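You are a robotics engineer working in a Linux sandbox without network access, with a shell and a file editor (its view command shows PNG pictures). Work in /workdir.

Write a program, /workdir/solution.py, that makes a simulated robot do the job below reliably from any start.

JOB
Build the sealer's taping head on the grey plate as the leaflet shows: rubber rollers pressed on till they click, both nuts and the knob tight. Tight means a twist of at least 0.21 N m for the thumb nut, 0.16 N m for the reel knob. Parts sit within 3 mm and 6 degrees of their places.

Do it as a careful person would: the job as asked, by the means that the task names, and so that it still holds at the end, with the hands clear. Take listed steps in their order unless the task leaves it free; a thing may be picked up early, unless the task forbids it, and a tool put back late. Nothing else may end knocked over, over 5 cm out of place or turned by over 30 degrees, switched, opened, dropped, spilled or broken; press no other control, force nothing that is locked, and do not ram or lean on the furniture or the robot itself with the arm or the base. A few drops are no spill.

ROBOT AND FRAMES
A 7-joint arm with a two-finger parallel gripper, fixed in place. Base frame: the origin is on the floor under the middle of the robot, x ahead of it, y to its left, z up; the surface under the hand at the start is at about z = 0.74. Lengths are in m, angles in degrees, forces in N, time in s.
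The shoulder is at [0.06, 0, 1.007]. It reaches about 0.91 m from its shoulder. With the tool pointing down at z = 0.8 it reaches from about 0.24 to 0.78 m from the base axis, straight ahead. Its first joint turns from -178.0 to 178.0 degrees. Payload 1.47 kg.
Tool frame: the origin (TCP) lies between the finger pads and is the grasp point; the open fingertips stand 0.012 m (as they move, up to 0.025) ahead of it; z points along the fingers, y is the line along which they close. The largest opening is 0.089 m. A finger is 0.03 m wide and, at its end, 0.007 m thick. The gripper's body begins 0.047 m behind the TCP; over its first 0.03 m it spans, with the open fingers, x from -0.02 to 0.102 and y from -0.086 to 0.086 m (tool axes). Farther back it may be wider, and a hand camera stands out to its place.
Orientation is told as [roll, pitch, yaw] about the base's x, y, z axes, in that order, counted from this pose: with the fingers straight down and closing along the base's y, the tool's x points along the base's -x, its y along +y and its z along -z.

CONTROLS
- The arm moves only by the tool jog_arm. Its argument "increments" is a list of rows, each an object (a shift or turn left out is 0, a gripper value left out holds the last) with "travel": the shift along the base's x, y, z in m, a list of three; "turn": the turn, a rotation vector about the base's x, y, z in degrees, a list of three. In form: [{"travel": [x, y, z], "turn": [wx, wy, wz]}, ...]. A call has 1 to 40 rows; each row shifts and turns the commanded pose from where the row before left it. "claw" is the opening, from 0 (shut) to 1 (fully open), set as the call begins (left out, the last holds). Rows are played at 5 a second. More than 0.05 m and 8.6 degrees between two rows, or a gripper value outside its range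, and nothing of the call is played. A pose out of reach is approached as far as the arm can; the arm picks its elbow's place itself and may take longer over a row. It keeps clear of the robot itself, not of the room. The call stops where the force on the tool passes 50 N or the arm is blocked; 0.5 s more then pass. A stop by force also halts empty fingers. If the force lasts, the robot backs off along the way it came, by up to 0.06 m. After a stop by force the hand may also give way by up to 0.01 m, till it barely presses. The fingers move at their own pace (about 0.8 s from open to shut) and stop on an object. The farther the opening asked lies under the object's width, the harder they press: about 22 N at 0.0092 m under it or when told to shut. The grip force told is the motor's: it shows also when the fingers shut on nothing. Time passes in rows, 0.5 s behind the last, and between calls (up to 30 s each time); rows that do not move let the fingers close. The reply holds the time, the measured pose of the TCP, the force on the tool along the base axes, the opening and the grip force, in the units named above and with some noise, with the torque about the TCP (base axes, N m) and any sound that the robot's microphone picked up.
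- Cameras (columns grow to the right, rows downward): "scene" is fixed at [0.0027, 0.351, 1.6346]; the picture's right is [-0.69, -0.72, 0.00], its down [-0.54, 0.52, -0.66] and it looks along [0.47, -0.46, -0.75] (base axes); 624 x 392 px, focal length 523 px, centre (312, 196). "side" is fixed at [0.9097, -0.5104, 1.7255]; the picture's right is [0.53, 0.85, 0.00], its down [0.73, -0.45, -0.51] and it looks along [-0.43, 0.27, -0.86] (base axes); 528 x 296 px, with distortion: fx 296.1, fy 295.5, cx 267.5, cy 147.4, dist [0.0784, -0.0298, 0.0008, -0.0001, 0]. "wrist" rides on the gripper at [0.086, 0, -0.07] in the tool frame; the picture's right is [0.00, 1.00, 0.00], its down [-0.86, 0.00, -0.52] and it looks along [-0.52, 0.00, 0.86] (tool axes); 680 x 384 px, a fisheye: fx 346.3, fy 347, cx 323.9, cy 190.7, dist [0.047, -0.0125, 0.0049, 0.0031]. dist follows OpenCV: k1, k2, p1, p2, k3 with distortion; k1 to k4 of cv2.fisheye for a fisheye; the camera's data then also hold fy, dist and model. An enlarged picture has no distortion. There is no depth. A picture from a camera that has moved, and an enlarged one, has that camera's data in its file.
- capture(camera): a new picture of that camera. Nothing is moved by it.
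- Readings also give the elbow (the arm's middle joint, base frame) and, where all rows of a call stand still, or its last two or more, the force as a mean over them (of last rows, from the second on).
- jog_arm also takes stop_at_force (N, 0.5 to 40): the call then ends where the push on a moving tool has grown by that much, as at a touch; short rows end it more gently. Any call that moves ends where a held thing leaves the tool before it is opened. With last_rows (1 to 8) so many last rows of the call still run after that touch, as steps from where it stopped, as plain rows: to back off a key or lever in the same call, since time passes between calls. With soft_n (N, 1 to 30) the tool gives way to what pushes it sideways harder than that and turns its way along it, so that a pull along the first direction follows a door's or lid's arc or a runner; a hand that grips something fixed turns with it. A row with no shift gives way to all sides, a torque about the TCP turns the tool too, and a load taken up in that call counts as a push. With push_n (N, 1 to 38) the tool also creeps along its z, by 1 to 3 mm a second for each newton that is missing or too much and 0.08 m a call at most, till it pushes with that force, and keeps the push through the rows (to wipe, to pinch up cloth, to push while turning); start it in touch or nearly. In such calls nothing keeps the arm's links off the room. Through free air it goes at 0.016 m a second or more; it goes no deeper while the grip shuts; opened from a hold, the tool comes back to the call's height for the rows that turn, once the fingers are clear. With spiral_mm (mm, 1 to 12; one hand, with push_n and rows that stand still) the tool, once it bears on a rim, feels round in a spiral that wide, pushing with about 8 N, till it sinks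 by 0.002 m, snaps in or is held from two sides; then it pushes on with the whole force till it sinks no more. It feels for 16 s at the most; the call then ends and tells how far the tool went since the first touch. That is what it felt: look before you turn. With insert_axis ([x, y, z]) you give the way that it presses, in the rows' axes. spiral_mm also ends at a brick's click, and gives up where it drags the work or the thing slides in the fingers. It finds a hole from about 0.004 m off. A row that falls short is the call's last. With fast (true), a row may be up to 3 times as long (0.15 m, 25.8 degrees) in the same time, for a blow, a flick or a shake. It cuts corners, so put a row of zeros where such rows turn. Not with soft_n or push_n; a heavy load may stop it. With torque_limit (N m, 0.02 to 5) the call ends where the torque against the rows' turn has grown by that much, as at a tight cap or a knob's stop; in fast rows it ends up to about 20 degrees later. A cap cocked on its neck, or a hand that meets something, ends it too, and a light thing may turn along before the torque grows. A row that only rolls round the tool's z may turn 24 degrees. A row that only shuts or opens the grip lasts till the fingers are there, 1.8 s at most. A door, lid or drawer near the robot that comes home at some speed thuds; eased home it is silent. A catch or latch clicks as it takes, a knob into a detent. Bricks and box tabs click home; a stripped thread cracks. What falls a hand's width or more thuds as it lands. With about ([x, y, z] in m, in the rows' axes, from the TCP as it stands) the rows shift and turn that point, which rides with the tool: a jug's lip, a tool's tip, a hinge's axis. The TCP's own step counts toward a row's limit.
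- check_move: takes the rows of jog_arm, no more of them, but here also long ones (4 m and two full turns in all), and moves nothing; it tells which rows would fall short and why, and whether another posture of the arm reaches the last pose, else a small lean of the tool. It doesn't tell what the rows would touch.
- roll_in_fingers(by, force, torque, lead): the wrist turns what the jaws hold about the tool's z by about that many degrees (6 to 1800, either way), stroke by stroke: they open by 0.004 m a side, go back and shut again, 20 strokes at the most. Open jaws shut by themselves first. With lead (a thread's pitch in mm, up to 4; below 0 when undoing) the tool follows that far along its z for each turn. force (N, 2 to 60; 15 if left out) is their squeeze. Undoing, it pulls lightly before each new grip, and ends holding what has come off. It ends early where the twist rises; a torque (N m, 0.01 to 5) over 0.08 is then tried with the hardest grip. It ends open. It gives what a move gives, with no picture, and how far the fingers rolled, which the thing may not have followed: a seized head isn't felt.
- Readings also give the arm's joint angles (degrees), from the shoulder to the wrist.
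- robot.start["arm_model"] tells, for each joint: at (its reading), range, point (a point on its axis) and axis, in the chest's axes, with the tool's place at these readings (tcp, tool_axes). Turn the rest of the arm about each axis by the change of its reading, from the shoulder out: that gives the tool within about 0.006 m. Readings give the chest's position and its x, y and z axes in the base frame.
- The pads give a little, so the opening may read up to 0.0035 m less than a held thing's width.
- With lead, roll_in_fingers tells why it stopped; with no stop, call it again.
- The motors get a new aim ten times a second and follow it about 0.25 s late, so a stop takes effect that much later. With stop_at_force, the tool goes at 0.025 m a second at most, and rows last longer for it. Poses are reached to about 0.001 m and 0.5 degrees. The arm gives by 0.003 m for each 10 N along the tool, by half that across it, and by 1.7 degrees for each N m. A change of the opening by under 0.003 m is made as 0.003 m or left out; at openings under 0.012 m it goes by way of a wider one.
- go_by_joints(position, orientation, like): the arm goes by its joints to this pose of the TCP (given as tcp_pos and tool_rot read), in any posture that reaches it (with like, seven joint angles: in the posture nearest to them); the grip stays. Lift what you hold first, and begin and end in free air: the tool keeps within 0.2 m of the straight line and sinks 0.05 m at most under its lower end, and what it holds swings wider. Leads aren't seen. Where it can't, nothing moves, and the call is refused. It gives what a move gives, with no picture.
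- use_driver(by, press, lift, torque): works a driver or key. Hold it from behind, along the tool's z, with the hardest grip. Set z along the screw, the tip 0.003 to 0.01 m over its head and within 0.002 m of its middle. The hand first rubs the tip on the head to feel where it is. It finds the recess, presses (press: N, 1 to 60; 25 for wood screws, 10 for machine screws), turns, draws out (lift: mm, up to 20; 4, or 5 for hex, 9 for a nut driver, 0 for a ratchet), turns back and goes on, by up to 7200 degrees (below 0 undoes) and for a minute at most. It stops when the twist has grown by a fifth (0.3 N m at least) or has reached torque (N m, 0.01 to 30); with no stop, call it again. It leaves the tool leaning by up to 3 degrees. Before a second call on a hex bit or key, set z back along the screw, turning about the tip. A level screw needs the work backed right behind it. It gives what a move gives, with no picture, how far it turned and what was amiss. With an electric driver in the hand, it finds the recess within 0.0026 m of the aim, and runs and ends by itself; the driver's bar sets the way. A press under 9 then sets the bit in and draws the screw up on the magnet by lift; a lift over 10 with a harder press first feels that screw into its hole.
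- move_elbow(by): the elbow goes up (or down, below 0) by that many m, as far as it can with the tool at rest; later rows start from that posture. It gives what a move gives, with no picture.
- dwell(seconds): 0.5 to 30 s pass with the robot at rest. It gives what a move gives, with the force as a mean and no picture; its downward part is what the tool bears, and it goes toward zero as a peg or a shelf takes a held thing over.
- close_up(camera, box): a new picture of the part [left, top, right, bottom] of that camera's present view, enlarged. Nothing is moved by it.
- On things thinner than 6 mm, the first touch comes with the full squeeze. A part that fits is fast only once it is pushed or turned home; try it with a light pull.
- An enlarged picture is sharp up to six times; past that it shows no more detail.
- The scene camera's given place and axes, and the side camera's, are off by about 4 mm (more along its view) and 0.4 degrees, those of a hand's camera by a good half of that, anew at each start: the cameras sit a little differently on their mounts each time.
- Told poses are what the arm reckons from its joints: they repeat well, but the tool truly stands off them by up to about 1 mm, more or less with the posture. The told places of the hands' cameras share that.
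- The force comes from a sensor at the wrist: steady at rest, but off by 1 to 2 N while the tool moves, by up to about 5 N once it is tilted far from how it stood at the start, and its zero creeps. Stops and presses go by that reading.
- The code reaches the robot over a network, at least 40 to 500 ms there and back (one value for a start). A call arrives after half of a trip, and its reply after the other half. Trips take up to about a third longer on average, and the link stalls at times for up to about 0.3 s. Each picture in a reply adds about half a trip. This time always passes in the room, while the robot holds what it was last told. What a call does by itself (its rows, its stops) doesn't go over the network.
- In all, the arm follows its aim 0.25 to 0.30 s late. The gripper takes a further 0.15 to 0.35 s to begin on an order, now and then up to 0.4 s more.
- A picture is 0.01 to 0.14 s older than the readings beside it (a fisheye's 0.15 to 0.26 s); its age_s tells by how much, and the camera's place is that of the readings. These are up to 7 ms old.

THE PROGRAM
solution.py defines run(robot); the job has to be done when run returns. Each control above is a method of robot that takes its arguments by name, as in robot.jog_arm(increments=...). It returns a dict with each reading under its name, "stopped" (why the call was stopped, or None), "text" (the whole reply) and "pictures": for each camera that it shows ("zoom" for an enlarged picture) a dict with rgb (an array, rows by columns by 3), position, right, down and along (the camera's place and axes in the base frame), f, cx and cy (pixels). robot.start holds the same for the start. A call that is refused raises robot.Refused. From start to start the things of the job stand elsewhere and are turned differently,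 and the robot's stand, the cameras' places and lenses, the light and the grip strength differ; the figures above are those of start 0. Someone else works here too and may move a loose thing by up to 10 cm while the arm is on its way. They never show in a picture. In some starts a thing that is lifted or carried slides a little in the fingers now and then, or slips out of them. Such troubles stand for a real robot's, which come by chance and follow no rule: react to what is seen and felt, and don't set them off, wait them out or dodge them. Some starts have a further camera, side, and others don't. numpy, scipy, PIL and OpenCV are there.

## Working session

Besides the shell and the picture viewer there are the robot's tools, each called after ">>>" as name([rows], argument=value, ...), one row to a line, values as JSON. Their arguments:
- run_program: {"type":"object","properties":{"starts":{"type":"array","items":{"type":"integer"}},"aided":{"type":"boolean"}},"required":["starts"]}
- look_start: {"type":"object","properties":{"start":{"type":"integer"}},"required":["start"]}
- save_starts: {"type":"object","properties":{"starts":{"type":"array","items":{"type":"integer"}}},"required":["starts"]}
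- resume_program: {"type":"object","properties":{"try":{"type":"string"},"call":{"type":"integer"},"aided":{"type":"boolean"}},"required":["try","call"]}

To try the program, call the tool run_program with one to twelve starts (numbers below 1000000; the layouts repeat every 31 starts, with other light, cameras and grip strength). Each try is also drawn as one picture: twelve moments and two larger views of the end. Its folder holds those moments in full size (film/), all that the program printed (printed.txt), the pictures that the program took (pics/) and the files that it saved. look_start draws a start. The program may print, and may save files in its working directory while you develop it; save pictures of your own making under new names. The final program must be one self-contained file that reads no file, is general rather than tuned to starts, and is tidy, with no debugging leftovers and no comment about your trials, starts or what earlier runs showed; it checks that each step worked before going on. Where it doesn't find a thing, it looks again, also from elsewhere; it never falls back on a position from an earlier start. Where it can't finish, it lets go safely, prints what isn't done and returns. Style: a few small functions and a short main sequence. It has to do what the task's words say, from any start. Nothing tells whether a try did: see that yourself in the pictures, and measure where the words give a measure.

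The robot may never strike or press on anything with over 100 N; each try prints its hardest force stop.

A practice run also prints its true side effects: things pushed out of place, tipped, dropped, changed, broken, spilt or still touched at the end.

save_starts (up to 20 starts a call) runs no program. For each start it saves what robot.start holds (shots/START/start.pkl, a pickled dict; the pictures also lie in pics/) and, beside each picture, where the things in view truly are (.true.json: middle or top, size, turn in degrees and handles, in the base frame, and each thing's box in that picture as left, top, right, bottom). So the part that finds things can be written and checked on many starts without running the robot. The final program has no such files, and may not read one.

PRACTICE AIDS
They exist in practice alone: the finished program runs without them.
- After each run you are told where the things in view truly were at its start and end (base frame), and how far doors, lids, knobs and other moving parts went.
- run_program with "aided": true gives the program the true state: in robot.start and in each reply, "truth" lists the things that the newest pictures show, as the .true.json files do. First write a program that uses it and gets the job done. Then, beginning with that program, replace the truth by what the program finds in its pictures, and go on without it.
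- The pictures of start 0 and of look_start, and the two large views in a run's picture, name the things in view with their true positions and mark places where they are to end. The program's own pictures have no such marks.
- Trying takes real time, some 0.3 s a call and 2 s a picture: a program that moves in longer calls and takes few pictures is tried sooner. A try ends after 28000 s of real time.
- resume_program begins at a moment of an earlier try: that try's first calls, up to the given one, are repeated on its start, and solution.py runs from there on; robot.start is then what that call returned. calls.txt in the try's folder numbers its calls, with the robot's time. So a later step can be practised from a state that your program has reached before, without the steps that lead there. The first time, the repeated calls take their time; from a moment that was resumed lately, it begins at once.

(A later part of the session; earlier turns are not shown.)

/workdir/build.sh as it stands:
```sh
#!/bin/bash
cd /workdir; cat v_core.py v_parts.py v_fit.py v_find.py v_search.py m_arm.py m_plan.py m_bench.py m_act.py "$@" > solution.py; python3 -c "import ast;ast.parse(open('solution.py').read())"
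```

```bash
cd /workdir; cat v_core.py v_parts.py v_fit.py
```

```text
"""Builds the carton sealer's taping head.

The hand camera surveys the table, and shape models are fitted to the edges in its pictures. Each part is then
taken, measured in the fingers, brought over its pin and let down by touch, in the order of the leaflet.
"""
import re
from collections import namedtuple
from contextlib import suppress
from functools import cache, lru_cache
from itertools import cycle, product

import cv2
import numpy as np
from scipy.spatial import cKDTree
from scipy.spatial.transform import Rotation


# ---------------------------------------------------------------- shapes and poses

MM = 0.001
Solid = namedtuple('Solid', 'kind x y a b z0 z1')


def cyl(x, y, radius, z0, z1, kind='cyl'):
    return Solid(kind, *(MM * np.array([x, y, radius, radius, z0, z1])))


def hole(x, y, radius, z0, z1):
    return cyl(x, y, radius, z0, z1, 'hole')


def box(x0, x1, y0, y1, z0, z1):
    return Solid('box', *(MM * np.array([(x0 + x1) / 2, (y0 + y1) / 2, abs(x1 - x0) / 2, abs(y1 - y0) / 2, z0, z1])))


def pose(shift=(0, 0, 0), turn=(0, 0, 0)):
    """A 4x4 pose from a shift (m) and a rotation vector (degrees)."""
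    T = np.eye(4)
    T[:3, :3] = Rotation.from_rotvec(np.array(turn, float), degrees=True).as_matrix()
    T[:3, 3] = shift
    return T


inv = np.linalg.inv


def apply(T, points):
    return np.asarray(points) @ T[:3, :3].T + T[:3, 3]


def raised(T, height):
    return pose((0, 0, height)) @ T


def rotation_of(T):
    return Rotation.from_matrix(T[:3, :3]).as_rotvec(degrees=True)


def apart(T, other):
    """How far two poses differ (m); a degree counts as a millimetre."""
    return max(np.linalg.norm((T - other)[:3, 3]), np.linalg.norm(rotation_of(T @ inv(other))) * MM)


def hidden(points, eye, solids, margin=-0.3 * MM):
    """Which points have one of the solids between them and the eye."""
    ray = eye - points + 1e-9
    result = np.zeros(len(points), bool)
    for s in solids:
        if s.kind == 'hole':
            continue
        start = points - [s.x, s.y, (s.z0 + s.z1) / 2]
        half = np.array([s.a, s.b, (s.z1 - s.z0) / 2]) + margin
        ends = np.array([(-half - start) / ray, (half - start) / ray])
        enter, leave = ends.min(0).max(1), ends.max(0).min(1)
        if s.kind == 'cyl':
            speed = (ray[:, :2] ** 2).sum(1)
            middle = -(start[:, :2] * ray[:, :2]).sum(1) / speed
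            square = middle ** 2 - ((start[:, :2] ** 2).sum(1) - half[0] ** 2) / speed
            chord = np.sqrt(np.maximum(square, 0))
            enter, leave = np.maximum(enter, middle - chord), np.minimum(leave, middle + chord)
        result |= np.maximum(enter, 0) < np.minimum(leave, 1)
    return result


def line(a, b, step):
    a, b = np.array(a), np.array(b)
    length = np.linalg.norm(b - a)
    t = np.linspace(0, 1, int(length / step + 0.437) + 2)[1:-1, None]
    return np.hstack([a + t * (b - a), 0 * t + (b - a) / length])


def circle(s, z, step):
    t = np.linspace(0, 2 * np.pi, max(12, int(2 * np.pi * s.a / step)), endpoint=False)
    return np.column_stack([s.x + s.a * np.cos(t), s.y + s.a * np.sin(t), z + 0 * t, -np.sin(t), np.cos(t), 0 * t])


def all_edges(solids, eye, step):
    found = []
    for s in solids:
        if s.kind == 'box':
            corners = [(s.x + i * s.a, s.y + j * s.b) for i, j in ((-1, -1), (1, -1), (1, 1), (-1, 1))]
            for a, b in zip(corners, corners[1:] + corners[:1]):
                found += [line((*a, z), (*b, z), step) for z in (s.z0, s.z1)]
                found.append(line((*a, s.z0), (*a, s.z1), step))
            continue
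        found += [circle(s, z, step / 2 if s.kind == 'hole' else step) for z in (s.z0, s.z1)]
        distance = np.hypot(eye[0] - s.x, eye[1] - s.y)
        if s.kind == 'cyl' and distance > 1.5 * s.a:
            for side in (-1, 1):
                t = np.arctan2(eye[1] - s.y, eye[0] - s.x) + side * np.arccos(s.a / distance)
                rim = (s.x + s.a * np.cos(t), s.y + s.a * np.sin(t))
                found.append(line((*rim, s.z0), (*rim, s.z1), step))
    return np.vstack(found)


def edges(solids, eye, step):
    """Points and tangents of the edges and outlines that the eye sees, in the solids' own frame."""
    found = all_edges(solids, eye, step)
    found = found[~hidden(found[:, :3], eye, solids)]
    return found[:, :3], found[:, 3:]


def fill(solids, step):
    """A grid of points inside the solids and outside their holes."""
    blocks = []
    for s in solids:
        if s.kind != 'hole':
            spans = ((s.x - s.a, s.x + s.a), (s.y - s.b, s.y + s.b), (s.z0, s.z1))
            grid = np.stack(np.meshgrid(*(np.linspace(a, b, int((b - a) / step) + 2) for a, b in spans)), -1).reshape(-1, 3)
            blocks.append(grid if s.kind == 'box' else grid[np.hypot(*(grid[:, :2] - [s.x, s.y]).T) < s.a + step / 4])
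    points = np.vstack(blocks)
    for s in solids:
        if s.kind == 'hole':
            points = points[np.hypot(*(points[:, :2] - [s.x, s.y]).T) > s.a]
    return points


# ---------------------------------------------------------------- the parts (sizes in mm)

def tube(radius, height, bore=4.55):
    """Its chamfers make a tube look a little smaller than it is."""
    return [cyl(0, 0, radius - 0.07, 0.5, height - 0.4), hole(0, 0, bore, 0.4, height - 0.4)]


def swing_arm(length):
    return tube(9.05, 56) + [box(-10.9, length + 10.9, -10.9, 10.9, 0.4, 7.3), hole(length / 2, 0, 4, 0, 7.3),
                             cyl(length, 0, 3.92, 7.3, 58.9)]


def screw_cap(radius, height, boss_radius, boss_height):
    return [cyl(0, 0, radius, boss_height, height), cyl(0, 0, boss_radius, 0, boss_height), hole(0, 0, 4.77, 0, height)]


DECK = 12
ROW = [(-147.65 + 34 * k, 45) for k in range(6)]
SPINDLE = (105.3, 15)
SHAPES = {
    'plate': [box(-164.9, 164.9, -79.9, 79.9, 3.2, 10.8), cyl(*SPINDLE, 4.95, DECK, 75), cyl(*SPINDLE, 3.92, 75, 85.5)]
    + [cyl(*at, 3.92, DECK, 67 if 0 < k < 5 else 86.5) for k, at in enumerate(ROW)]
    + [cyl(*at, 2.92, DECK, 25) for at in ((-120.9, -0.4), (-4.2, 8.8))]
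    + [cyl(x, -30, 2.92, DECK, 35) for x in (-72.7, -54.7)],
    'long arm': swing_arm(92),
    'short arm': swing_arm(74),
    'knurled roller': tube(10.9, 55, 4.7),
    'guide roller': tube(9.5, 55),
    'spacer': tube(8.05, 57.8),
    'cover': [box(-98.8, 98.8, -19.85, 19.85, 0.4, 4.8), box(-49.6, 49.6, 17.15, 19.85, 4.8, 15.8),
              box(-49.6, 49.6, -19.85, -17.15, 4.8, 15.8), hole(-85, 0, 4.75, 0, 4.8), hole(85, 0, 4.75, 0, 4.8)],
    'nut': screw_cap(13.75, 14.7, 8, 4.7),
    'red roller': tube(17, 50) + [hole(0, 0, 8.7, 0.4, 49.6)],
    'black roller': tube(17, 50) + [hole(0, 0, 8.7, 0.4, 49.6)],
    'brush': [box(-16.9, 16.9, -9, 9, 0.2, 47.7), box(-13, 13, -25, -9, 4, 45),
              hole(-9, 0, 3.9, 0.2, 47.7), hole(9, 0, 3.9, 0.2, 47.7)],
    'hub': tube(11.1, 64, 5.55) + [cyl(0, 0, 45.9, 0.4, 2.7), box(-36.8, 36.8, -1.9, 1.9, 2.7, 44),
                                   box(-1.9, 1.9, -36.8, 36.8, 2.7, 44)],
    'tape': tube(53.9, 48, 37.9),
    'knob': screw_cap(19.95, 19.7, 9.5, 7),
    'peg board': [box(-103.5, 103.5, -61.5, 61.5, 0.5, 7.5)] + [cyl(x, y, 3, 7.5, 22) for x in (-76.5, 0, 76.5) for y in (-35.5, 35.5)],
    'leaflet': [box(51, 135, 61, 77, 0, 0.1), cyl(165, 56, 22, 0, 0.1), box(49.5, 191, 16, 84, -0.1, 0), box(-210, 210, 4, 310, -1, 0)],
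}


@cache
def cloud(kind):
    """Points that fill a part."""
    return fill(SHAPES[kind], (4 if kind in ('plate', 'leaflet', 'peg board', 'tape') else 2.5) * MM)


# ---------------------------------------------------------------- fitting shapes to pictures

def finger_reach(opening):
    """How far the fingertips stand ahead of the TCP at this opening."""
    return float(np.interp(opening, [0, 0.02, 0.04, 0.06, 0.075, 0.089], [0.025, 0.0248, 0.0234, 0.0202, 0.0166, 0.012]))


def finger_solids(opening):
    """The fingers and their links in the tool frame."""
    gap, tip = opening / 2 / MM, finger_reach(opening) / MM
    steps = [(15.5, 0, 7, -40, 0), (11, 0, 14, -40, -17), (16, 1, 25, -60, -36), (16, 10, 42, -75, -48)]
    return [box(-wide, wide, side * (gap + inner), side * (gap + outer), tip + back, tip + front)
            for wide, inner, outer, back, front in steps for side in (-1, 1)]


class View:
    """A picture of the hand camera, with the pose of the tool that carried it."""

    def __init__(self, picture, tool, opening):
        self.data, self.tool, self.fingers = picture, tool, finger_solids(opening)

    def smoothed(self):
        return cv2.GaussianBlur(self.data['rgb'].astype(np.float32), (0, 0), 0.8)

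    @lru_cache(4)
    def slopes(self):
        return np.dstack([cv2.Scharr(self.smoothed(), -1, *d, scale=1 / 32) for d in ((1, 0), (0, 1))])

    def eye(self, mount):
        return (self.tool @ mount)[:3, 3]

    def pixels(self, mount, points):
        return project(self.data, apply(inv(self.tool @ mount), points))

    def inside(self, pixels):
        return ((pixels > 2) & (pixels < np.array(self.data['rgb'].shape[1::-1]) - 3)).all(-1)

    def sees(self, mount, points, margin=MM):
        """Which points are in the picture and not behind the fingers."""
        behind = hidden(apply(inv(self.tool), points), mount[:3, 3], self.fingers, margin)
        return self.inside(self.pixels(mount, points)) & ~behind


def project(data, points):
    """Pixels of points given in the camera frame."""
    depth, off_axis = np.maximum(points[..., 2], 1e-3), np.hypot(points[..., 0], points[..., 1]) + 1e-9
    scale = 1 / depth
    if data.get('model') == 'fisheye':
        angle = np.arctan2(off_axis, depth)
        scale = angle * np.polyval([*data['dist'][::-1], 1], angle ** 2) / off_axis
    return points[..., :2] * scale[..., None] * [data['f'], data.get('fy', data['f'])] + [data['cx'], data['cy']]


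def sample(image, pixels):
    pixels = pixels.astype(np.float32)
    return np.dstack([cv2.remap(image[..., i:i + 3], pixels, None, cv2.INTER_LINEAR)
                      for i in range(0, image.shape[2], 3)])


Matches = namedtuple('Matches', 'points normals pixels weights metres')


def match_edges(view, mount, solids, place, reach, others=()):
    """For the model's visible edge points, the best picture edge within reach along each normal."""
    to_camera = inv(view.tool @ mount) @ place
    eye = inv(to_camera)[:3, 3]
    points, tangents = edges(solids, eye, 1.5 * MM)
    pixels = project(view.data, apply(to_camera, points))
    keep = view.sees(mount, apply(place, points), 0.7 * MM)
    for other in others:
        to_other = inv(other.pose) @ place
        keep &= ~hidden(apply(to_other, points), apply(to_other, eye), SHAPES[other.kind], MM)
    if not keep.any():
        return None
    points, pixels = points[keep], pixels[keep]
    along = project(view.data, apply(to_camera, points + 1e-4 * tangents[keep])) - pixels
    along /= np.linalg.norm(along, axis=1, keepdims=True) + 1e-9
    normals = along[:, ::-1] * [1, -1]
    metres = np.linalg.norm(points - eye, axis=1) / view.data['f']
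    span = max(reach / np.median(metres), 2)
    offsets = np.arange(-int(span) - 1, int(span) + 2)
    track = pixels[:, None] + offsets[:, None] * normals[:, None]
    slopes = sum(sample(view.slopes(), track + k * along[:, None]) for k in (-2, 0, 2)) / 3
    across, sideways = (np.linalg.norm(slopes[..., :3] * d[:, :1, None] + slopes[..., 3:] * d[:, 1:, None], axis=2)
                        for d in (normals, along))
    middle = across[:, 1:-1]
    peaks = (middle >= across[:, :-2]) & (middle > across[:, 2:]) & view.inside(track[:, 1:-1])
    strength = np.maximum(across - 2.5 * sideways - 1, 0)[:, 1:-1] * peaks
    best = (np.sqrt(strength) * np.exp(-(offsets[1:-1] / span) ** 2)).argmax(1)
    rows = np.arange(len(points))
    a, b, c = (across[rows, best + k] for k in range(3))
    shift = offsets[best + 1] + np.clip((a - c) / (2 * (a + c - 2 * b) - 1e-6), -0.5, 0.5)
    weights = strength[rows, best] / (strength[rows, best] + 6)
    return Matches(points, normals, pixels + shift[:, None] * normals, weights, metres)


def misses(view, mount, place, found):
    """How far (m) each matched edge lies from the model's."""
    pixels = project(view.data, apply(inv(view.tool @ mount) @ place, found.points))
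    return ((pixels - found.pixels) * found.normals).sum(1) * found.metres


def nudged(T, change):
    """A pose shifted (mm), and perhaps turned (degrees), in its own frame."""
    return T @ pose(np.multiply(change[:3], MM), change[3:] if len(change) > 3 else (0, 0, 0))


def fit(views, mount, thing, spread, reaches, others=(), pivot=None, mount_spread=None):
    """Bring a model onto the edges in the views; spread is how far (mm, degrees) each freedom may be off.

    Returns its pose, the camera mount, and the share of its visible edges that the pictures bear out.
    """
    spread = np.array([*spread, *(mount_spread or [])], float)
    x, share, solids, place = np.zeros(len(spread)), 0, SHAPES[thing.kind], thing.pose
    pivot = place if pivot is None else pivot

    def unpack(x):
        return nudged(pivot, x[:6]) @ inv(pivot) @ place, nudged(mount, x[6:]) if mount_spread else mount

    def residuals(x, pairs):
        return np.concatenate([misses(view, *unpack(x)[::-1], found) for view, found in pairs]) / MM

    for reach in reaches:
        pairs = [(view, match_edges(view, unpack(x)[1], solids, unpack(x)[0], reach * MM, others)) for view in views]
        pairs = [pair for pair in pairs if pair[1]]
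        if not pairs:
            return place, mount, 0
        error, strength = residuals(x, pairs), np.concatenate([found.weights for _, found in pairs])
        slope = np.transpose([residuals(x + 0.01 * unit, pairs) - error for unit in np.eye(len(x))]) / 0.01
        step = 0 * x
        for _ in range(8):
            weight = 10 * strength / (1 + ((error + slope @ step) / (reach / 3)) ** 2) ** 2
            step = -np.linalg.solve(slope.T @ (slope * weight[:, None]) + np.diag(spread ** -2),
                                    slope.T @ (weight * error) + x / spread ** 2)
        x = x + step
        share = np.mean((strength > 0.2) & (abs(error + slope @ step) < reaches[-1] / 2))
    return *unpack(x), share
```

```bash
cd /workdir; cat v_find.py v_search.py; cat sh.sh br.sh
```

```text
# ---------------------------------------------------------------- finding things

TABLE = 0.74
CELL, RUNG, RUNGS = 2 * MM, 4 * MM, 23


def tones(rgb, white):
    """Brightness and two colour ratios (logarithmic), against the picture's light background."""
    logs = np.log(rgb + 12)
    tone = np.dstack([logs.mean(2), logs[..., 0] - logs[..., 1], logs[..., 2] - logs[..., 1]])
    return tone - np.float32([np.percentile(tone[::6, ::6, 0], 78), *white])


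class Layers:
    """Maps from above at a ladder of heights: the edges that the views agree on, and the colours."""

    def __init__(self, views, mount, white=(0, 0), rungs=RUNGS):
        self.views, self.mount = views, mount
        eyes = np.array([view.eye(mount) for view in views])
        side = 8 * int((eyes[:, 2].max() - TABLE) * 2.2 / CELL / 8)
        self.corner = eyes[:, :2].min(0) - side * CELL / 2
        starts = np.round((eyes[:, :2] - eyes[:, :2].min(0)) / CELL).astype(int)
        self.shape = tuple(starts.max(0) + side)
        self.edges, self.tones = np.zeros((rungs, *self.shape), np.complex64), np.zeros((rungs, *self.shape, 3), np.float16)
        images, coarse = [tones(view.smoothed(), white) for view in views], np.mgrid[3.5:side:8, 3.5:side:8].transpose(1, 2, 0)
        for rung in range(rungs):
            total = np.zeros((*self.shape, 6), np.float32)
            for view, image, (i, j) in zip(views, images, starts):
                points = np.insert(self.corner + (coarse + (i, j)) * CELL, 2, TABLE + rung * RUNG, axis=2)
                total[i:i + side, j:j + side] += self.from_above(view, image, points, side)
            if rung == 0:
                self.seen = total[..., 5] > 0.25
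            total /= total[..., 5:] + 0.02
            self.edges[rung], self.tones[rung] = total[..., 0] + 1j * total[..., 1], total[..., 2:5]

    def from_above(self, view, image, points, side):
        """One view laid onto a level: doubled edge direction, tones and one, each times the view's weight there."""
        eye, pixels = view.eye(self.mount), view.pixels(self.mount, points)
        weight = view.sees(self.mount, points.reshape(-1, 3), 4 * MM).reshape(points.shape[:2])
        weight = cv2.erode(weight.astype(np.float32), None) * ((eye[2] - points[..., 2]) / np.linalg.norm(points - eye, axis=2)) ** 4
        flat = sample(image, cv2.resize(pixels, (side, side)))
        dx, dy = (cv2.Scharr(flat, -1, *d, scale=1 / 32) for d in ((0, 1), (1, 0)))
        xx, yy, xy = (cv2.transform(term, np.ones((1, 3))) for term in (dx * dx, dy * dy, dx * dy))
        norm = xx + yy + 0.03 ** 2
        return np.dstack([(yy - xx) / norm, -2 * xy / norm, flat, np.ones_like(xx)]) * cv2.resize(weight.astype(np.float32), (side, side))[..., None]

    def offsets(self, points, yaw):
        """Where in the flattened maps these points lie, turned by yaw and seen from a cell at their foot."""
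        i, j, rung = np.round(apply(pose(turn=(0, 0, yaw)), points) / [CELL, CELL, RUNG]).astype(int).T
        return (np.clip(rung, 0, RUNGS - 1) * self.shape[0] + i) * self.shape[1] + j

    def places(self, cells):
        rung, i, j = np.unravel_index(cells, self.edges.shape)
        return np.column_stack([self.corner[0] + i * CELL, self.corner[1] + j * CELL, TABLE + rung * RUNG])


class Table:
    """The tabletop, found by its long straight edges: its pose, its colour, and the wall at its right end."""

    SIZE = np.array([0.7, 1.2])

    def __init__(self, layers):
        cells = np.flatnonzero(layers.seen)
        spots, edges, found = layers.places(cells), layers.edges.take(cells), []
        for yaw in np.arange(-70, 70, 0.5):
            (front, x), (ends, y) = (self.sides(spots, edges, np.radians(yaw + 90 * k), self.SIZE[k], *span)
                                     for k, span in enumerate(((0.4, 0.9), (-0.5, 0.3))))
            found.append((front + ends, yaw, x, y))
        _, yaw, x, y = max(found)
        self.pose = pose(turn=(0, 0, yaw)) @ pose((x, y, TABLE))
        self.white = np.median(layers.tones.reshape(-1, 3)[cells[self.margin(spots) > 0], 1:].astype(float), axis=0)
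        self.wall = apply(self.pose, fill([box(-500, 400, -625, -615, 0, 500)], 0.02))

    @staticmethod
    def sides(spots, edges, angle, apart, low, high):
        """The strength of the best two lines across this direction and so far apart, and their middle."""
        along, middles = spots[:, :2] @ [np.cos(angle), np.sin(angle)], np.arange(low, high, 2 * CELL)
        lines, bounds = np.histogram(along, np.arange(-1.5, 1.5, 2 * CELL), weights=-(edges * np.exp(-2j * angle)).real)
        strength = sum(np.interp(middles + side * apart / 2, bounds[1:] - CELL, lines) for side in (-1, 1))
        return strength.max(), middles[strength.argmax()]

    def margin(self, points):
        """How far inside the edges the points lie."""
        return (self.SIZE / 2 - abs(apply(inv(self.pose), points)[..., :2])).min(-1)


TONES = {'plate': (-.73, -.07, .11), 'cover': (-.25, .09, -.55), 'leaflet': (-.55, .1, -.54), 'peg board': (-.2, -.07, .1),
         'tape': (-.29, .2, -.37), 'hub': (-.6, -.68, .12), 'long arm': (-.42, -.33, .31), 'short arm': (.07, -.01, .04),
         'red roller': (-.62, .84, 0), 'black roller': (-1.08, -.01, .07), 'brush': (-.38, .47, -.55),
         'knob': (-.97, -.02, .09), 'nut': (-.62, .17, -.62), 'knurled roller': (-.5, .13, -.44),
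         'guide roller': (-.48, -.48, -.23), 'spacer': (-.2, -.01, .03)}
POLISHED = (.15, -.01, .05)
TUBES = ('knurled roller', 'guide roller', 'spacer', 'red roller', 'black roller')
CAPS = ('nut', 'knob')
ROUND = TUBES + CAPS + ('tape',)
DECKS = {'plate': DECK * MM, 'peg board': 8 * MM}
UPRIGHT, LYING, OVERTURNED = (0, 0, 0), (0, 90, 0), (180, 0, 0)
RESTS = {'leaflet': [(60, 0, 0)], 'brush': [UPRIGHT, (-90, 0, 0), (90, 0, 0), LYING]}
RESTS |= dict.fromkeys(('red roller', 'black roller'), [LYING, UPRIGHT])
RESTS |= dict.fromkeys(('knurled roller', 'guide roller', 'spacer', 'tape'), [UPRIGHT, LYING])
RESTS |= dict.fromkeys(('long arm', 'short arm'), [UPRIGHT, (92, 0, 0), (-92, 0, 0)])
RESTS |= dict.fromkeys(CAPS, [UPRIGHT, LYING, OVERTURNED])


def bottom(kind, place):
    return apply(place, cloud(kind))[:, 2].min()


def resting(kind, turn):
    """A part turned so, with the middle of its first solid over the origin and its lowest point at zero."""
    T, first = pose(turn=turn), SHAPES[kind][0]
    middle = apply(T, (first.x, first.y, (first.z0 + first.z1) / 2))
    lowest = bottom(kind, T) if any(turn) and kind != 'leaflet' else 0
    return pose((-middle[0], -middle[1], -lowest)) @ T


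def some(rows, count):
    return rows[np.random.default_rng(0).permutation(len(rows))[:count]]


def marks(solids, rest):
    """What shows of a resting part from above: rows of edge points with tangents, face points, and points around it."""
    eye = apply(inv(rest), (0, 0, 1))
    points, tangents = edges(solids, eye, CELL)
    rims = np.hstack([apply(rest, points), tangents @ rest[:3, :3].T])
    faces = fill(solids[:1] + [s for s in solids if s.kind == 'hole'], CELL)
    faces = apply(rest, faces[~hidden(faces + 1.5 * MM * rest[2, :3], eye, solids, 0.2 * MM)])
    around = apply(rest, edges(solids[:1], eye, CELL)[0])
    around[:, :2] += 6 * MM * np.sign(around[:, :2])
    return rims[(abs(rims[:, 5]) < 0.9) & (rims[:, 2] < RUNGS * RUNG)], faces, around


class Template:
    """A part that rests in a given way, to be tried at cells of the layers."""

    def __init__(self, layers, kind, rest):
        self.polished = kind == 'spacer' and abs(rest[2, 2]) < 0.5
        self.layers, self.tone = layers, np.float32(POLISHED if self.polished else TONES[kind])
        self.grey = abs(self.tone[1:]).max() < 0.15
        self.leeway = np.float32((0.35 if self.grey else 0.8, *np.hypot((0.14, 0.18), 0.35 * self.tone[1:])))
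        self.rims, self.faces, self.around = marks(SHAPES[kind], rest)
        self.streaks = np.hstack([self.faces, 0 * self.faces + rest[:3, 2]])

    def outline(self, cells, rims, yaw=0):
        headings = np.exp(-2j * (np.arctan2(rims[:, 4], rims[:, 3]) + np.radians(yaw))).astype(np.complex64)
        return sum((self.layers.edges.take(cells + offset, mode='clip') * heading).real
                   for offset, heading in zip(self.layers.offsets(rims[:, :3], yaw), headings)) / len(rims)

    def tones(self, cells, points, yaw):
        return (self.layers.tones.reshape(-1, 3).take(cells + offset, 0, mode='clip') for offset in self.layers.offsets(points, yaw))

    def colour(self, cells, points, yaw=0):
        return sum((1 + (((tone - self.tone) / self.leeway) ** 2).sum(-1)) ** -2
                   for tone in self.tones(cells, points, yaw)) / len(points)

    def score(self, cells, yaw, count):
        faces, around = some(self.faces, count // 5), some(self.around, count // 5)
        inside, outside = (np.mean([tone[:, 0] for tone in self.tones(cells, points, yaw)], 0) for points in (faces, around))
        too_faint = np.clip((0.6 * self.tone[0] - inside + outside) * np.sign(self.tone[0]), 0, 0.4) * self.grey
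        gleam = self.outline(cells, some(self.streaks, count // 3), yaw) - 0.3 if self.polished else 0
        return self.outline(cells, some(self.rims, count), yaw) + np.minimum(self.colour(cells, faces, yaw), 0.5) - too_faint + gleam


def best(cells, scores, count):
    return cells[np.argpartition(-scores, min(count, len(scores) - 1))[:count]]


def guesses(layers, kind, rest, cells, count=6):
    """The likeliest poses of a part that rests in this way, with their scores."""
    first, upright, template = SHAPES[kind][0], abs(rest[2, 2]) > 0.99, Template(layers, kind, rest)
    rims, faces = template.rims, template.faces
    core = some(faces[np.hypot(*faces[:, :2].T).argsort()[:60]], 8)
    cells = cells[np.max([template.colour(cells, core, yaw) for yaw in (0, 60, 120)], 0) > 0.12]
    if upright and first.kind == 'cyl':
        cells = best(cells, template.outline(cells, some(rims[abs((rims[:, :2] * rims[:, 3:5]).sum(1)) < 1e-6], 30)), 3000)
    step = max(np.degrees(1.5 * CELL / np.hypot(*rims[:, :2].T).max()), 1.5)
    found, result = [], []
    for yaw in [0] if upright and kind in ROUND else np.arange(0, 180 if kind in TUBES else 360, step):
        kept = best(cells, template.outline(cells, some(rims, 10), yaw), 4000)
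        kept = best(kept, template.score(kept, yaw, 30), 150)
        found.append(np.column_stack([template.score(kept, yaw, 150), layers.places(kept), 0 * kept + yaw]))
    found = np.vstack(found)
    while len(found) and len(result) < count:
        score, x, y, z, yaw = found[found[:, 0].argmax()]
        result.append((score, pose((x, y, z), (0, 0, yaw)) @ rest))
        found = found[np.hypot(*(found[:, 1:3] - (x, y)).T) > 15 * MM]
    return result


class Thing:
    """Something on the table. It is sure once its way of resting is known; shunned are the grasps that failed on it."""

    def __init__(self, kind, place):
        self.kind, self.pose, self.sure, self.fitted, self.shunned = kind, place, False, False, []

    @property
    def points(self):
        return apply(self.pose, cloud(self.kind))

    @property
    def middle(self):
        return apply(self.pose, cloud(self.kind).mean(0))

    @property
    def outline(self):
        return some(self.points, 300)

    def is_like(self, other):
        turn = rotation_of(other.pose @ inv(self.pose))
        return other.kind == self.kind and apart(pose(other.middle - self.middle, turn), pose()) < 0.012

    def hides(self, points, eye, solids=slice(None)):
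        return hidden(apply(inv(self.pose), points), apply(inv(self.pose), eye), SHAPES[self.kind][solids])


def settle(thing, views, mount, others, reaches, loose=0.03):
    """Fit a resting thing to the views, its height and tilt only so loosely; returns the share borne out, and the result."""
    place, _, share = fit(views, mount, thing, (4, 4, 0.6 * loose, 2 * loose, 2 * loose, 4), reaches, others, pose(thing.middle))
    return share, Thing(thing.kind, place)


def top(pairs):
    return max(pairs, key=lambda pair: pair[0])


def round_about(kind, place, step):
    """A thing at this place and at the eight next to it."""
    return [Thing(kind, pose((x, y, 0)) @ place) for x, y in product((-step, 0, step), repeat=2)]


def in_sight(thing, views, mount, others):
    """How much of a thing the views would show, that is neither inside nor behind the others."""
    points = some(thing.points, 100)
    return 1 - np.mean([np.any([other.hides(points, view.eye(mount)) for other in others], 0) for view in views])


def enough(kind):
    """The share of a part's edges that a close look must bear out; fluted rims and bristles fit their shapes less well."""
    return {'nut': 0.33, 'knob': 0.33, 'brush': 0.45}.get(kind, 0.55)


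def mistaken_for(kind):
    """The turns that leave a part looking much the same, though it isn't."""
    solids = SHAPES[kind]
    if kind in ('long arm', 'short arm'):
        return [pose((solids[-1].x, 0, 0), (0, 0, 180))]
    return [pose((0, 0, solids[0].z0 + solids[0].z1), OVERTURNED)] * (kind in CAPS)


def variants(thing):
    """The thing as it seems to lie or as it may be mistaken, at its place and next to it."""
    return [guess for turn in [pose()] + mistaken_for(thing.kind) for guess in round_about(thing.kind, thing.pose @ turn, 8 * MM)]


def propped(thing):
    """The ways in which a nut or a knob may lean on something at this place."""
    return [Thing(thing.kind, pose((*thing.middle[:2], TABLE), (0, 0, yaw)) @ resting(thing.kind, (0, lean, 0)))
            for lean, yaw in product(range(30, 180, 30), range(0, 360, 45)) if thing.kind in CAPS]


def floor_under(thing, others):
    """The height of the table, or of a plate under the thing's middle, whichever is nearer to its lowest point."""
    under = [other.kind for other in others if other.hides([thing.middle - (0, 0, 0.2)], thing.middle, slice(1))[0]]
    return min((TABLE + DECKS.get(kind, 0) for kind in under + ['table']), key=lambda z: abs(z - bottom(thing.kind, thing.pose)))


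def at_rest(thing, others):
    """The thing's pose, set level and stood on its floor where it is nearly so."""
    up, middle = thing.pose[2, :3], thing.middle
    ups = [pose(turn=turn)[2, :3] for turn in RESTS.get(thing.kind, [UPRIGHT])]
    ups += [up * (1, 1, 0) / (np.hypot(*up[:2]) + 1e-9)] * (thing.kind in ROUND)
    turn = np.degrees(np.cross(thing.pose[:3, :3] @ max(ups, key=up.dot), (0, 0, 1)))
    level = pose(middle, turn) @ pose(-middle) @ thing.pose
    place = level if abs(apply(level, cloud(thing.kind)) - thing.points)[:, 2].max() < 3 * MM else thing.pose
    height = bottom(thing.kind, place) - floor_under(thing, others)
    return raised(place, -height) if height < 4 * MM else place


def free_cells(layers, table, known):
    """The cells where a part may rest: on the table, or on or against something flat."""
    ground = np.zeros(layers.shape, np.uint8)
    for thing in known:
        points = thing.points - [*layers.corner, TABLE]
        i, j, rung = np.round(points / [CELL, CELL, RUNG]).astype(int).T
        inside = (i >= 0) & (j >= 0) & (i < ground.shape[0]) & (j < ground.shape[1])
        np.maximum.at(ground, (i[inside], j[inside]), np.clip(rung[inside], 0, 2 if thing.kind == 'peg board' else 9))
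    ground = cv2.dilate(ground, None, iterations=2)
    free = np.flatnonzero((ground < 4) & layers.seen)
    free = free[table.margin(layers.places(free)) > 0.012]
    nearby = cv2.dilate(ground * (ground < 4), None, iterations=8)
    return np.unique([free + ground.size * level.take(free).astype(int) for level in (ground, nearby)])


def nearest(views, mount, thing):
    return sorted(views, key=lambda view: np.linalg.norm(view.eye(mount) - thing.middle))


def looks_the_same(thing, mount, now, earlier):
    """Whether two sets of views show the same colours at a thing's place."""
    views, points = [nearest(views, mount, thing)[0] for views in (now, earlier)], some(thing.points, 200)[None]
    new, old = (sample(tones(view.smoothed(), (0, 0)), view.pixels(mount, points)) for view in views)
    return np.median(np.linalg.norm(new - old, axis=2)) < 0.11


def locate(layers, table, kind, known):
    """The places where the layers may show a part of this kind beside the known things, the best first, with their scores."""
    turns, cells, found = RESTS.get(kind, [UPRIGHT]), free_cells(layers, table, known), []
    for turn in turns:
        for score, place in guesses(layers, kind, resting(kind, turn), cells):
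            views = nearest(layers.views, layers.mount, Thing(kind, place))[:3]
            share, thing = settle(Thing(kind, place), views, layers.mount, known, (4, 3, 2, 1.5), 1 if any(turn) else 0.03)
            thing.sure = not any(turn)
            unusual = sum((turn != turns[0], bottom(kind, place) > TABLE + 10 * MM))
            found.append((score + 1.5 * share + in_sight(thing, views, layers.mount, known) - 1 - 0.2 * unusual, thing))
    return sorted(found, key=lambda pair: -pair[0])
#!/bin/bash
# compact log
sed -e "s/  */ /g; s/\[ /[/g; s/ \]/]/g; s/-0\. /0 /g; s/\. / /g; s/\.\]/]/g; s/array//g; s/the force on the tool changed.*//; s/; the commanded.*//; s/ *$//" "$1/log.txt"
#!/bin/bash
# troubles only
for d in "$@"; do echo "== $d $(grep -c TAKE $d/log.txt) takes, $(grep -c 's10 \|s8 ' $d/log.txt) stops, $(grep END $d/log.txt | cut -c1-40)"; ./sh.sh $d | awk '/STEP/{k=$3" "$4} /!!|REFUSED|Error|calib|exam.*(FAILED|TRUE)|seat.*(None|TRUE)|conf.*TRUE|TAKE.*(awk)/{sub(/trouble: /,""); print substr($0,1,130) " <" k ">"}'; done
```

```bash
cd /workdir; mkdir -p old6 && cp v_*.py m_*.py old6/; ./build.sh t_log.py
```

```text
(no output)
```

>>> run_program(starts=[263,265,259,255,250,267,261,257], aided=true)

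```text
start 263: the program ran to its end; ended at 1772 s after 613 calls; force stops 0; side effects: none; picture: runs/037_start263/film.png
truly, at the start (base frame, m): taping head plate middle [0.539, 0.16, 0.784], turned 133.0 degrees; long swing arm middle [0.261, 0.602, 0.77], turned 134.0 degrees; short swing arm middle [0.293, 0.272, 0.77], turned 147.0 degrees; knurled roller middle [0.554, 0.331, 0.767], turned 53.0 degrees; guide roller middle [0.17, 0.446, 0.767], turned -179.0 degrees; spacer tube middle [0.454, 0.522, 0.748], turned -46.0 degrees; spacer tube middle [0.632, 0.263, 0.769], turned 41.0 degrees; wiping brush middle [0.232, 0.391, 0.764], turned -122.0 degrees; cover plate middle [0.712, 0.265, 0.748], turned -40.0 degrees; reel hub middle [0.797, -0.002, 0.772], turned -62.0 degrees; parcel tape roll middle [0.926, -0.097, 0.764], turned 71.0 degrees; rubber roller middle [0.37, 0.462, 0.765], turned 174.0 degrees; rubber roller middle [0.385, 0.091, 0.757], turned 168.0 degrees; thumb nut middle [0.619, -0.118, 0.747], turned 122.0 degrees; thumb nut middle [0.858, 0.18, 0.747], turned 55.0 degrees; reel knob middle [0.7, -0.085, 0.75], turned 173.0 degrees
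truly, at the end (base frame, m): taping head plate middle [0.538, 0.16, 0.784], turned 132.0 degrees; long swing arm middle [0.62, 0.07, 0.782], turned 33.0 degrees; short swing arm middle [0.535, 0.151, 0.782], turned 54.0 degrees; knurled roller middle [0.558, 0.07, 0.779], turned -25.0 degrees; guide roller middle [0.536, 0.096, 0.779], turned 27.0 degrees; spacer tube middle [0.49, 0.146, 0.781], turned 175.0 degrees; spacer tube middle [0.604, 0.019, 0.781], turned -7.0 degrees; wiping brush middle [0.61, 0.138, 0.776], turned 132.0 degrees; cover plate middle [0.547, 0.083, 0.818], turned -48.0 degrees; reel hub middle [0.456, 0.228, 0.784], turned -48.0 degrees; parcel tape roll middle [0.457, 0.228, 0.779], turned 116.0 degrees; rubber roller middle [0.659, 0.095, 0.784], turned 168.0 degrees; rubber roller middle [0.557, 0.181, 0.784], turned -172.0 degrees; thumb nut middle [0.604, 0.02, 0.822], turned 129.0 degrees; thumb nut middle [0.49, 0.146, 0.822], turned 9.0 degrees; reel knob middle [0.456, 0.227, 0.827], turned -137.0 degrees
the taping head is built

start 265: the program ran to its end; ended at 1683 s after 570 calls; force stops 0; side effects: none; picture: runs/037_start265/film.png
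truly, at the start (base frame, m): taping head plate middle [0.493, -0.201, 0.784], turned -88.0 degrees; long swing arm middle [0.361, 0.202, 0.77], turned 144.0 degrees; short swing arm middle [0.405, 0.001, 0.77], turned 178.0 degrees; knurled roller middle [0.588, -0.003, 0.775], turned -144.0 degrees; guide roller middle [0.558, 0.297, 0.767], turned -40.0 degrees; spacer tube middle [0.32, 0.128, 0.769], turned 132.0 degrees; spacer tube middle [0.465, 0.152, 0.769], turned -136.0 degrees; wiping brush middle [0.314, 0.015, 0.764], turned 34.0 degrees; cover plate middle [0.32, -0.303, 0.748], turned 82.0 degrees; reel hub middle [0.521, -0.493, 0.772], turned -17.0 degrees; parcel tape roll middle [0.578, -0.681, 0.764], turned 81.0 degrees; rubber roller middle [0.502, 0.281, 0.757], turned -168.0 degrees; rubber roller middle [0.338, -0.122, 0.757], turned 36.0 degrees; thumb nut middle [0.635, -0.282, 0.747], turned -2.0 degrees; thumb nut middle [0.414, -0.637, 0.747], turned 176.0 degrees; reel knob middle [0.299, -0.503, 0.75], turned 129.0 degrees
truly, at the end (base frame, m): taping head plate middle [0.492, -0.201, 0.784], turned -88.0 degrees; long swing arm middle [0.488, -0.08, 0.782], turned 174.0 degrees; short swing arm middle [0.502, -0.197, 0.782], turned -165.0 degrees; knurled roller middle [0.535, -0.12, 0.779], turned 127.0 degrees; guide roller middle [0.536, -0.154, 0.779], turned 172.0 degrees; spacer tube middle [0.538, -0.222, 0.781], turned 26.0 degrees; spacer tube middle [0.532, -0.052, 0.781], turned -150.0 degrees; wiping brush middle [0.453, -0.139, 0.776], turned -88.0 degrees; cover plate middle [0.536, -0.137, 0.818], turned 92.0 degrees; reel hub middle [0.511, -0.306, 0.784], turned 2.0 degrees; parcel tape roll middle [0.511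, -0.306, 0.779], turned -20.0 degrees; rubber roller middle [0.442, -0.075, 0.784], turned 172.0 degrees; rubber roller middle [0.467, -0.207, 0.784], turned 166.0 degrees; thumb nut middle [0.532, -0.052, 0.822], turned 85.0 degrees; thumb nut middle [0.538, -0.221, 0.822], turned -170.0 degrees; reel knob middle [0.512, -0.306, 0.827], turned 166.0 degrees
the taping head is built

start 259: the program ran to its end; ended at 1886 s after 714 calls; force stops 0; side effects: none; picture: runs/037_start259/film.png
truly, at the start (base frame, m): taping head plate middle [0.538, -0.127, 0.784], turned -85.0 degrees; long swing arm middle [0.354, 0.322, 0.77], turned 5.0 degrees; short swing arm middle [0.394, 0.242, 0.77], turned -128.0 degrees; knurled roller middle [0.288, 0.071, 0.767], turned 110.0 degrees; guide roller middle [0.441, 0.187, 0.75], turned -87.0 degrees; spacer tube middle [0.407, 0.052, 0.769], turned 88.0 degrees; spacer tube middle [0.505, 0.061, 0.754], turned 174.0 degrees; wiping brush middle [0.353, 0.06, 0.764], turned -42.0 degrees; cover plate middle [0.362, -0.167, 0.748], turned 90.0 degrees; reel hub middle [0.587, -0.394, 0.772], turned -95.0 degrees; parcel tape roll middle [0.603, -0.523, 0.764], turned 90.0 degrees; rubber roller middle [0.654, 0.126, 0.757], turned -149.0 degrees; rubber roller middle [0.67, 0.305, 0.757], turned -110.0 degrees; thumb nut middle [0.378, -0.472, 0.747], turned -106.0 degrees; thumb nut middle [0.498, -0.365, 0.747], turned -166.0 degrees; reel knob middle [0.436, -0.582, 0.75], turned -75.0 degrees
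truly, at the end (base frame, m): taping head plate middle [0.537, -0.127, 0.784], turned -85.0 degrees; long swing arm middle [0.527, -0.006, 0.782], turned 176.0 degrees; short swing arm middle [0.546, -0.123, 0.782], turned -163.0 degrees; knurled roller middle [0.575, -0.044, 0.779], turned 12.0 degrees; guide roller middle [0.578, -0.077, 0.779], turned 52.0 degrees; spacer tube middle [0.569, 0.024, 0.781], turned 18.0 degrees; spacer tube middle [0.583, -0.146, 0.781], turned 176.0 degrees; wiping brush middle [0.495, -0.067, 0.776], turned -85.0 degrees; cover plate middle [0.577, -0.06, 0.818], turned 95.0 degrees; reel hub middle [0.561, -0.231, 0.784], turned -85.0 degrees; parcel tape roll middle [0.561, -0.231, 0.779], turned 29.0 degrees; rubber roller middle [0.482, -0.003, 0.784], turned 160.0 degrees; rubber roller middle [0.511, -0.134, 0.784], turned 153.0 degrees; thumb nut middle [0.584, -0.145, 0.822], turned -89.0 degrees; thumb nut middle [0.57, 0.024, 0.822], turned -97.0 degrees; reel knob middle [0.561, -0.23, 0.827], turned -34.0 degrees
the taping head is built

start 255: the program ran to its end; ended at 2003 s after 754 calls; force stops 0; side effects: none; picture: runs/037_start255/film.png
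truly, at the start (base frame, m): taping head plate middle [0.445, 0.257, 0.784], turned -44.0 degrees; long swing arm middle [0.092, 0.646, 0.77], turned -135.0 degrees; short swing arm middle [0.267, 0.393, 0.77], turned -121.0 degrees; knurled roller middle [0.165, 0.4, 0.767], turned 105.0 degrees; guide roller middle [0.203, 0.483, 0.767], turned 92.0 degrees; spacer tube middle [0.111, 0.417, 0.769], turned 81.0 degrees; spacer tube middle [0.283, 0.706, 0.769], turned 133.0 degrees; wiping brush middle [0.355, 0.678, 0.764], turned -73.0 degrees; cover plate middle [0.373, 0.117, 0.748], turned -33.0 degrees; reel hub middle [0.725, 0.157, 0.772], turned -116.0 degrees; parcel tape roll middle [0.845, 0.002, 0.764], turned -137.0 degrees; rubber roller middle [0.453, 0.443, 0.757], turned -30.0 degrees; rubber roller middle [0.554, 0.352, 0.757], turned 50.0 degrees; thumb nut middle [0.634, 0.268, 0.747], turned 35.0 degrees; thumb nut middle [0.768, -0.112, 0.747], turned 71.0 degrees; reel knob middle [0.682, 0.004, 0.75], turned -148.0 degrees
truly, at the end (base frame, m): taping head plate middle [0.444, 0.256, 0.784], turned -44.0 degrees; long swing arm middle [0.357, 0.341, 0.782], turned -144.0 degrees; short swing arm middle [0.447, 0.266, 0.782], turned -123.0 degrees; knurled roller middle [0.419, 0.344, 0.779], turned -15.0 degrees; guide roller middle [0.442, 0.321, 0.779], turned -12.0 degrees; spacer tube middle [0.369, 0.391, 0.781], turned 112.0 degrees; spacer tube middle [0.491, 0.273, 0.781], turned 29.0 degrees; wiping brush middle [0.383, 0.286, 0.776], turned 136.0 degrees; cover plate middle [0.431, 0.332, 0.818], turned -44.0 degrees; reel hub middle [0.53, 0.194, 0.784], turned -135.0 degrees; parcel tape roll middle [0.53, 0.194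, 0.779], turned -180.0 degrees; rubber roller middle [0.321, 0.314, 0.784], turned -98.0 degrees; rubber roller middle [0.427, 0.235, 0.784], turned -152.0 degrees; thumb nut middle [0.37, 0.391, 0.822], turned 63.0 degrees; thumb nut middle [0.491, 0.273, 0.822], turned 53.0 degrees; reel knob middle [0.53, 0.193, 0.827], turned -129.0 degrees
the taping head is built

start 250: the program ran to its end; ended at 1579 s after 610 calls; force stops 0; side effects: none; picture: runs/037_start250/film.png
truly, at the start (base frame, m): taping head plate middle [0.535, -0.02, 0.784], turned -90.0 degrees; long swing arm middle [0.434, 0.293, 0.77], turned -174.0 degrees; short swing arm middle [0.368, 0.36, 0.77], turned -160.0 degrees; knurled roller middle [0.397, 0.183, 0.767], turned 128.0 degrees; guide roller middle [0.588, 0.307, 0.775], turned -123.0 degrees; spacer tube middle [0.479, 0.24, 0.769], turned 52.0 degrees; spacer tube middle [0.696, -0.001, 0.769], turned -150.0 degrees; wiping brush middle [0.474, 0.181, 0.764], turned -80.0 degrees; cover plate middle [0.379, -0.055, 0.748], turned 114.0 degrees; reel hub middle [0.661, -0.272, 0.772], turned -67.0 degrees; parcel tape roll middle [0.671, -0.469, 0.764], turned -109.0 degrees; rubber roller middle [0.527, 0.451, 0.757], turned -161.0 degrees; rubber roller middle [0.7, 0.137, 0.757], turned 38.0 degrees; thumb nut middle [0.483, -0.233, 0.747], turned -31.0 degrees; thumb nut middle [0.394, -0.332, 0.747], turned -8.0 degrees; reel knob middle [0.503, -0.326, 0.75], turned -49.0 degrees
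truly, at the end (base frame, m): taping head plate middle [0.534, -0.02, 0.784], turned -90.0 degrees; long swing arm middle [0.535, 0.101, 0.782], turned 170.0 degrees; short swing arm middle [0.543, -0.016, 0.782], turned -167.0 degrees; knurled roller middle [0.579, 0.059, 0.779], turned -172.0 degrees; guide roller middle [0.579, 0.025, 0.779], turned -19.0 degrees; spacer tube middle [0.579, -0.043, 0.781], turned -38.0 degrees; spacer tube middle [0.58, 0.127, 0.781], turned -90.0 degrees; wiping brush middle [0.497, 0.044, 0.776], turned -90.0 degrees; cover plate middle [0.579, 0.042, 0.818], turned -90.0 degrees; reel hub middle [0.549, -0.126, 0.784], turned -91.0 degrees; parcel tape roll middle [0.549, -0.126, 0.779], turned 178.0 degrees; rubber roller middle [0.49, 0.109, 0.784], turned 52.0 degrees; rubber roller middle [0.508, -0.025, 0.784], turned -159.0 degrees; thumb nut middle [0.579, 0.127, 0.822], turned 12.0 degrees; thumb nut middle [0.578, -0.043, 0.822], turned -11.0 degrees; reel knob middle [0.548, -0.125, 0.827], turned -27.0 degrees
the taping head is built

start 267: the program ran to its end; ended at 1506 s after 560 calls; force stops 0; side effects: none; picture: runs/037_start267/film.png
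truly, at the start (base frame, m): taping head plate middle [0.524, 0.209, 0.784], turned 144.0 degrees; long swing arm middle [0.214, 0.433, 0.77], turned 95.0 degrees; short swing arm middle [0.214, 0.612, 0.77], turned 69.0 degrees; knurled roller middle [0.068, 0.463, 0.767], turned 149.0 degrees; guide roller middle [0.433, 0.487, 0.775], turned -22.0 degrees; spacer tube middle [0.26, 0.221, 0.769], turned 38.0 degrees; spacer tube middle [0.497, 0.461, 0.769], turned -175.0 degrees; wiping brush middle [0.458, 0.536, 0.764], turned -70.0 degrees; cover plate middle [0.44, 0.084, 0.748], turned -46.0 degrees; reel hub middle [0.72, 0.024, 0.772], turned -53.0 degrees; parcel tape roll middle [0.929, -0.061, 0.764], turned -109.0 degrees; rubber roller middle [0.307, 0.331, 0.757], turned -26.0 degrees; rubber roller middle [0.597, 0.364, 0.757], turned 94.0 degrees; thumb nut middle [0.7, 0.232, 0.747], turned -127.0 degrees; thumb nut middle [0.917, 0.13, 0.747], turned 107.0 degrees; reel knob middle [0.723, -0.105, 0.75], turned 39.0 degrees
truly, at the end (base frame, m): taping head plate middle [0.524, 0.209, 0.784], turned 144.0 degrees; long swing arm middle [0.623, 0.138, 0.782], turned 45.0 degrees; short swing arm middle [0.523, 0.199, 0.782], turned 64.0 degrees; knurled roller middle [0.563, 0.126, 0.779], turned 23.0 degrees; guide roller middle [0.535, 0.146, 0.779], turned -118.0 degrees; spacer tube middle [0.618, 0.086, 0.781], turned -43.0 degrees; spacer tube middle [0.48, 0.185, 0.781], turned 103.0 degrees; wiping brush middle [0.598, 0.202, 0.776], turned 144.0 degrees; cover plate middle [0.549, 0.136, 0.818], turned -36.0 degrees; reel hub middle [0.43, 0.259, 0.784], turned -36.0 degrees; parcel tape roll middle [0.431, 0.259, 0.779],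 turned -2.0 degrees; rubber roller middle [0.655, 0.17, 0.784], turned -165.0 degrees; rubber roller middle [0.539, 0.233, 0.784], turned 50.0 degrees; thumb nut middle [0.617, 0.085, 0.822], turned 147.0 degrees; thumb nut middle [0.48, 0.185, 0.822], turned -156.0 degrees; reel knob middle [0.43, 0.258, 0.827], turned 85.0 degrees
the taping head is built

start 261: the program ran to its end; ended at 1559 s after 525 calls; force stops 0; side effects: none; picture: runs/037_start261/film.png
truly, at the start (base frame, m): taping head plate middle [0.433, -0.095, 0.784], turned -88.0 degrees; long swing arm middle [0.696, 0.115, 0.77], turned -136.0 degrees; short swing arm middle [0.523, 0.388, 0.77], turned -138.0 degrees; knurled roller middle [0.616, -0.117, 0.767], turned -152.0 degrees; guide roller middle [0.514, 0.117, 0.775], turned -13.0 degrees; spacer tube middle [0.291, 0.242, 0.769], turned 126.0 degrees; spacer tube middle [0.341, 0.278, 0.769], turned 74.0 degrees; wiping brush middle [0.372, 0.158, 0.764], turned 7.0 degrees; cover plate middle [0.273, -0.191, 0.748], turned 78.0 degrees; reel hub middle [0.481, -0.384, 0.772], turned 133.0 degrees; parcel tape roll middle [0.618, -0.544, 0.764], turned -24.0 degrees; rubber roller middle [0.279, 0.031, 0.757], turned 77.0 degrees; rubber roller middle [0.691, 0.232, 0.757], turned 150.0 degrees; thumb nut middle [0.568, -0.284, 0.747], turned -116.0 degrees; thumb nut middle [0.331, -0.574, 0.747], turned 61.0 degrees; reel knob middle [0.453, -0.511, 0.75], turned -24.0 degrees
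truly, at the end (base frame, m): taping head plate middle [0.433, -0.094, 0.784], turned -87.0 degrees; long swing arm middle [0.428, 0.026, 0.782], turned 174.0 degrees; short swing arm middle [0.442, -0.09, 0.782], turned -165.0 degrees; knurled roller middle [0.475, -0.012, 0.779], turned 90.0 degrees; guide roller middle [0.476, -0.046, 0.779], turned -161.0 degrees; spacer tube middle [0.472, 0.055, 0.781], turned 158.0 degrees; spacer tube middle [0.479, -0.115, 0.781], turned -43.0 degrees; wiping brush middle [0.393, -0.032, 0.776], turned -87.0 degrees; cover plate middle [0.476, -0.029, 0.818], turned 93.0 degrees; reel hub middle [0.452, -0.198, 0.784], turned -177.0 degrees; parcel tape roll middle [0.453, -0.199, 0.779], turned -81.0 degrees; rubber roller middle [0.382, 0.031, 0.784], turned 160.0 degrees; rubber roller middle [0.407, -0.1, 0.784], turned 163.0 degrees; thumb nut middle [0.471, 0.055, 0.822], turned -66.0 degrees; thumb nut middle [0.479, -0.114, 0.822], turned 74.0 degrees; reel knob middle [0.452, -0.199, 0.827], turned 0.0 degrees
the taping head is built

start 257: the program ran to its end; ended at 1575 s after 590 calls; force stops 0; side effects: none; picture: runs/037_start257/film.png
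truly, at the start (base frame, m): taping head plate middle [0.542, 0.196, 0.784], turned -48.0 degrees; long swing arm middle [0.281, 0.295, 0.77], turned 16.0 degrees; short swing arm middle [0.147, 0.501, 0.77], turned -136.0 degrees; knurled roller middle [0.397, 0.58, 0.751], turned -43.0 degrees; guide roller middle [0.308, 0.496, 0.775], turned 69.0 degrees; spacer tube middle [0.279, 0.634, 0.769], turned -140.0 degrees; spacer tube middle [0.612, 0.325, 0.769], turned 38.0 degrees; wiping brush middle [0.206, 0.348, 0.764], turned -61.0 degrees; cover plate middle [0.438, 0.116, 0.748], turned -46.0 degrees; reel hub middle [0.814, 0.09, 0.772], turned 145.0 degrees; parcel tape roll middle [0.758, -0.056, 0.764], turned 20.0 degrees; rubber roller middle [0.537, 0.489, 0.757], turned 132.0 degrees; rubber roller middle [0.288, 0.174, 0.757], turned -53.0 degrees; thumb nut middle [0.667, -0.124, 0.747], turned 34.0 degrees; thumb nut middle [0.87, -0.169, 0.747], turned -11.0 degrees; reel knob middle [0.598, -0.052, 0.75], turned 71.0 degrees
truly, at the end (base frame, m): taping head plate middle [0.541, 0.195, 0.784], turned -48.0 degrees; long swing arm middle [0.461, 0.285, 0.782], turned -147.0 degrees; short swing arm middle [0.545, 0.204, 0.782], turned -126.0 degrees; knurled roller middle [0.521, 0.285, 0.779], turned 69.0 degrees; guide roller middle [0.544, 0.259, 0.779], turned -40.0 degrees; spacer tube middle [0.59, 0.208, 0.781], turned 97.0 degrees; spacer tube middle [0.476, 0.335, 0.781], turned -26.0 degrees; wiping brush middle [0.471, 0.217, 0.776], turned -48.0 degrees; cover plate middle [0.532, 0.272, 0.818], turned -48.0 degrees; reel hub middle [0.622, 0.126, 0.784], turned 132.0 degrees; parcel tape roll middle [0.622, 0.126, 0.779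], turned 77.0 degrees; rubber roller middle [0.422, 0.26, 0.784], turned -161.0 degrees; rubber roller middle [0.524, 0.174, 0.784], turned -141.0 degrees; thumb nut middle [0.476, 0.335, 0.822], turned 27.0 degrees; thumb nut middle [0.589, 0.208, 0.822], turned 2.0 degrees; reel knob middle [0.622, 0.126, 0.827], turned 89.0 degrees
the taping head is built
```

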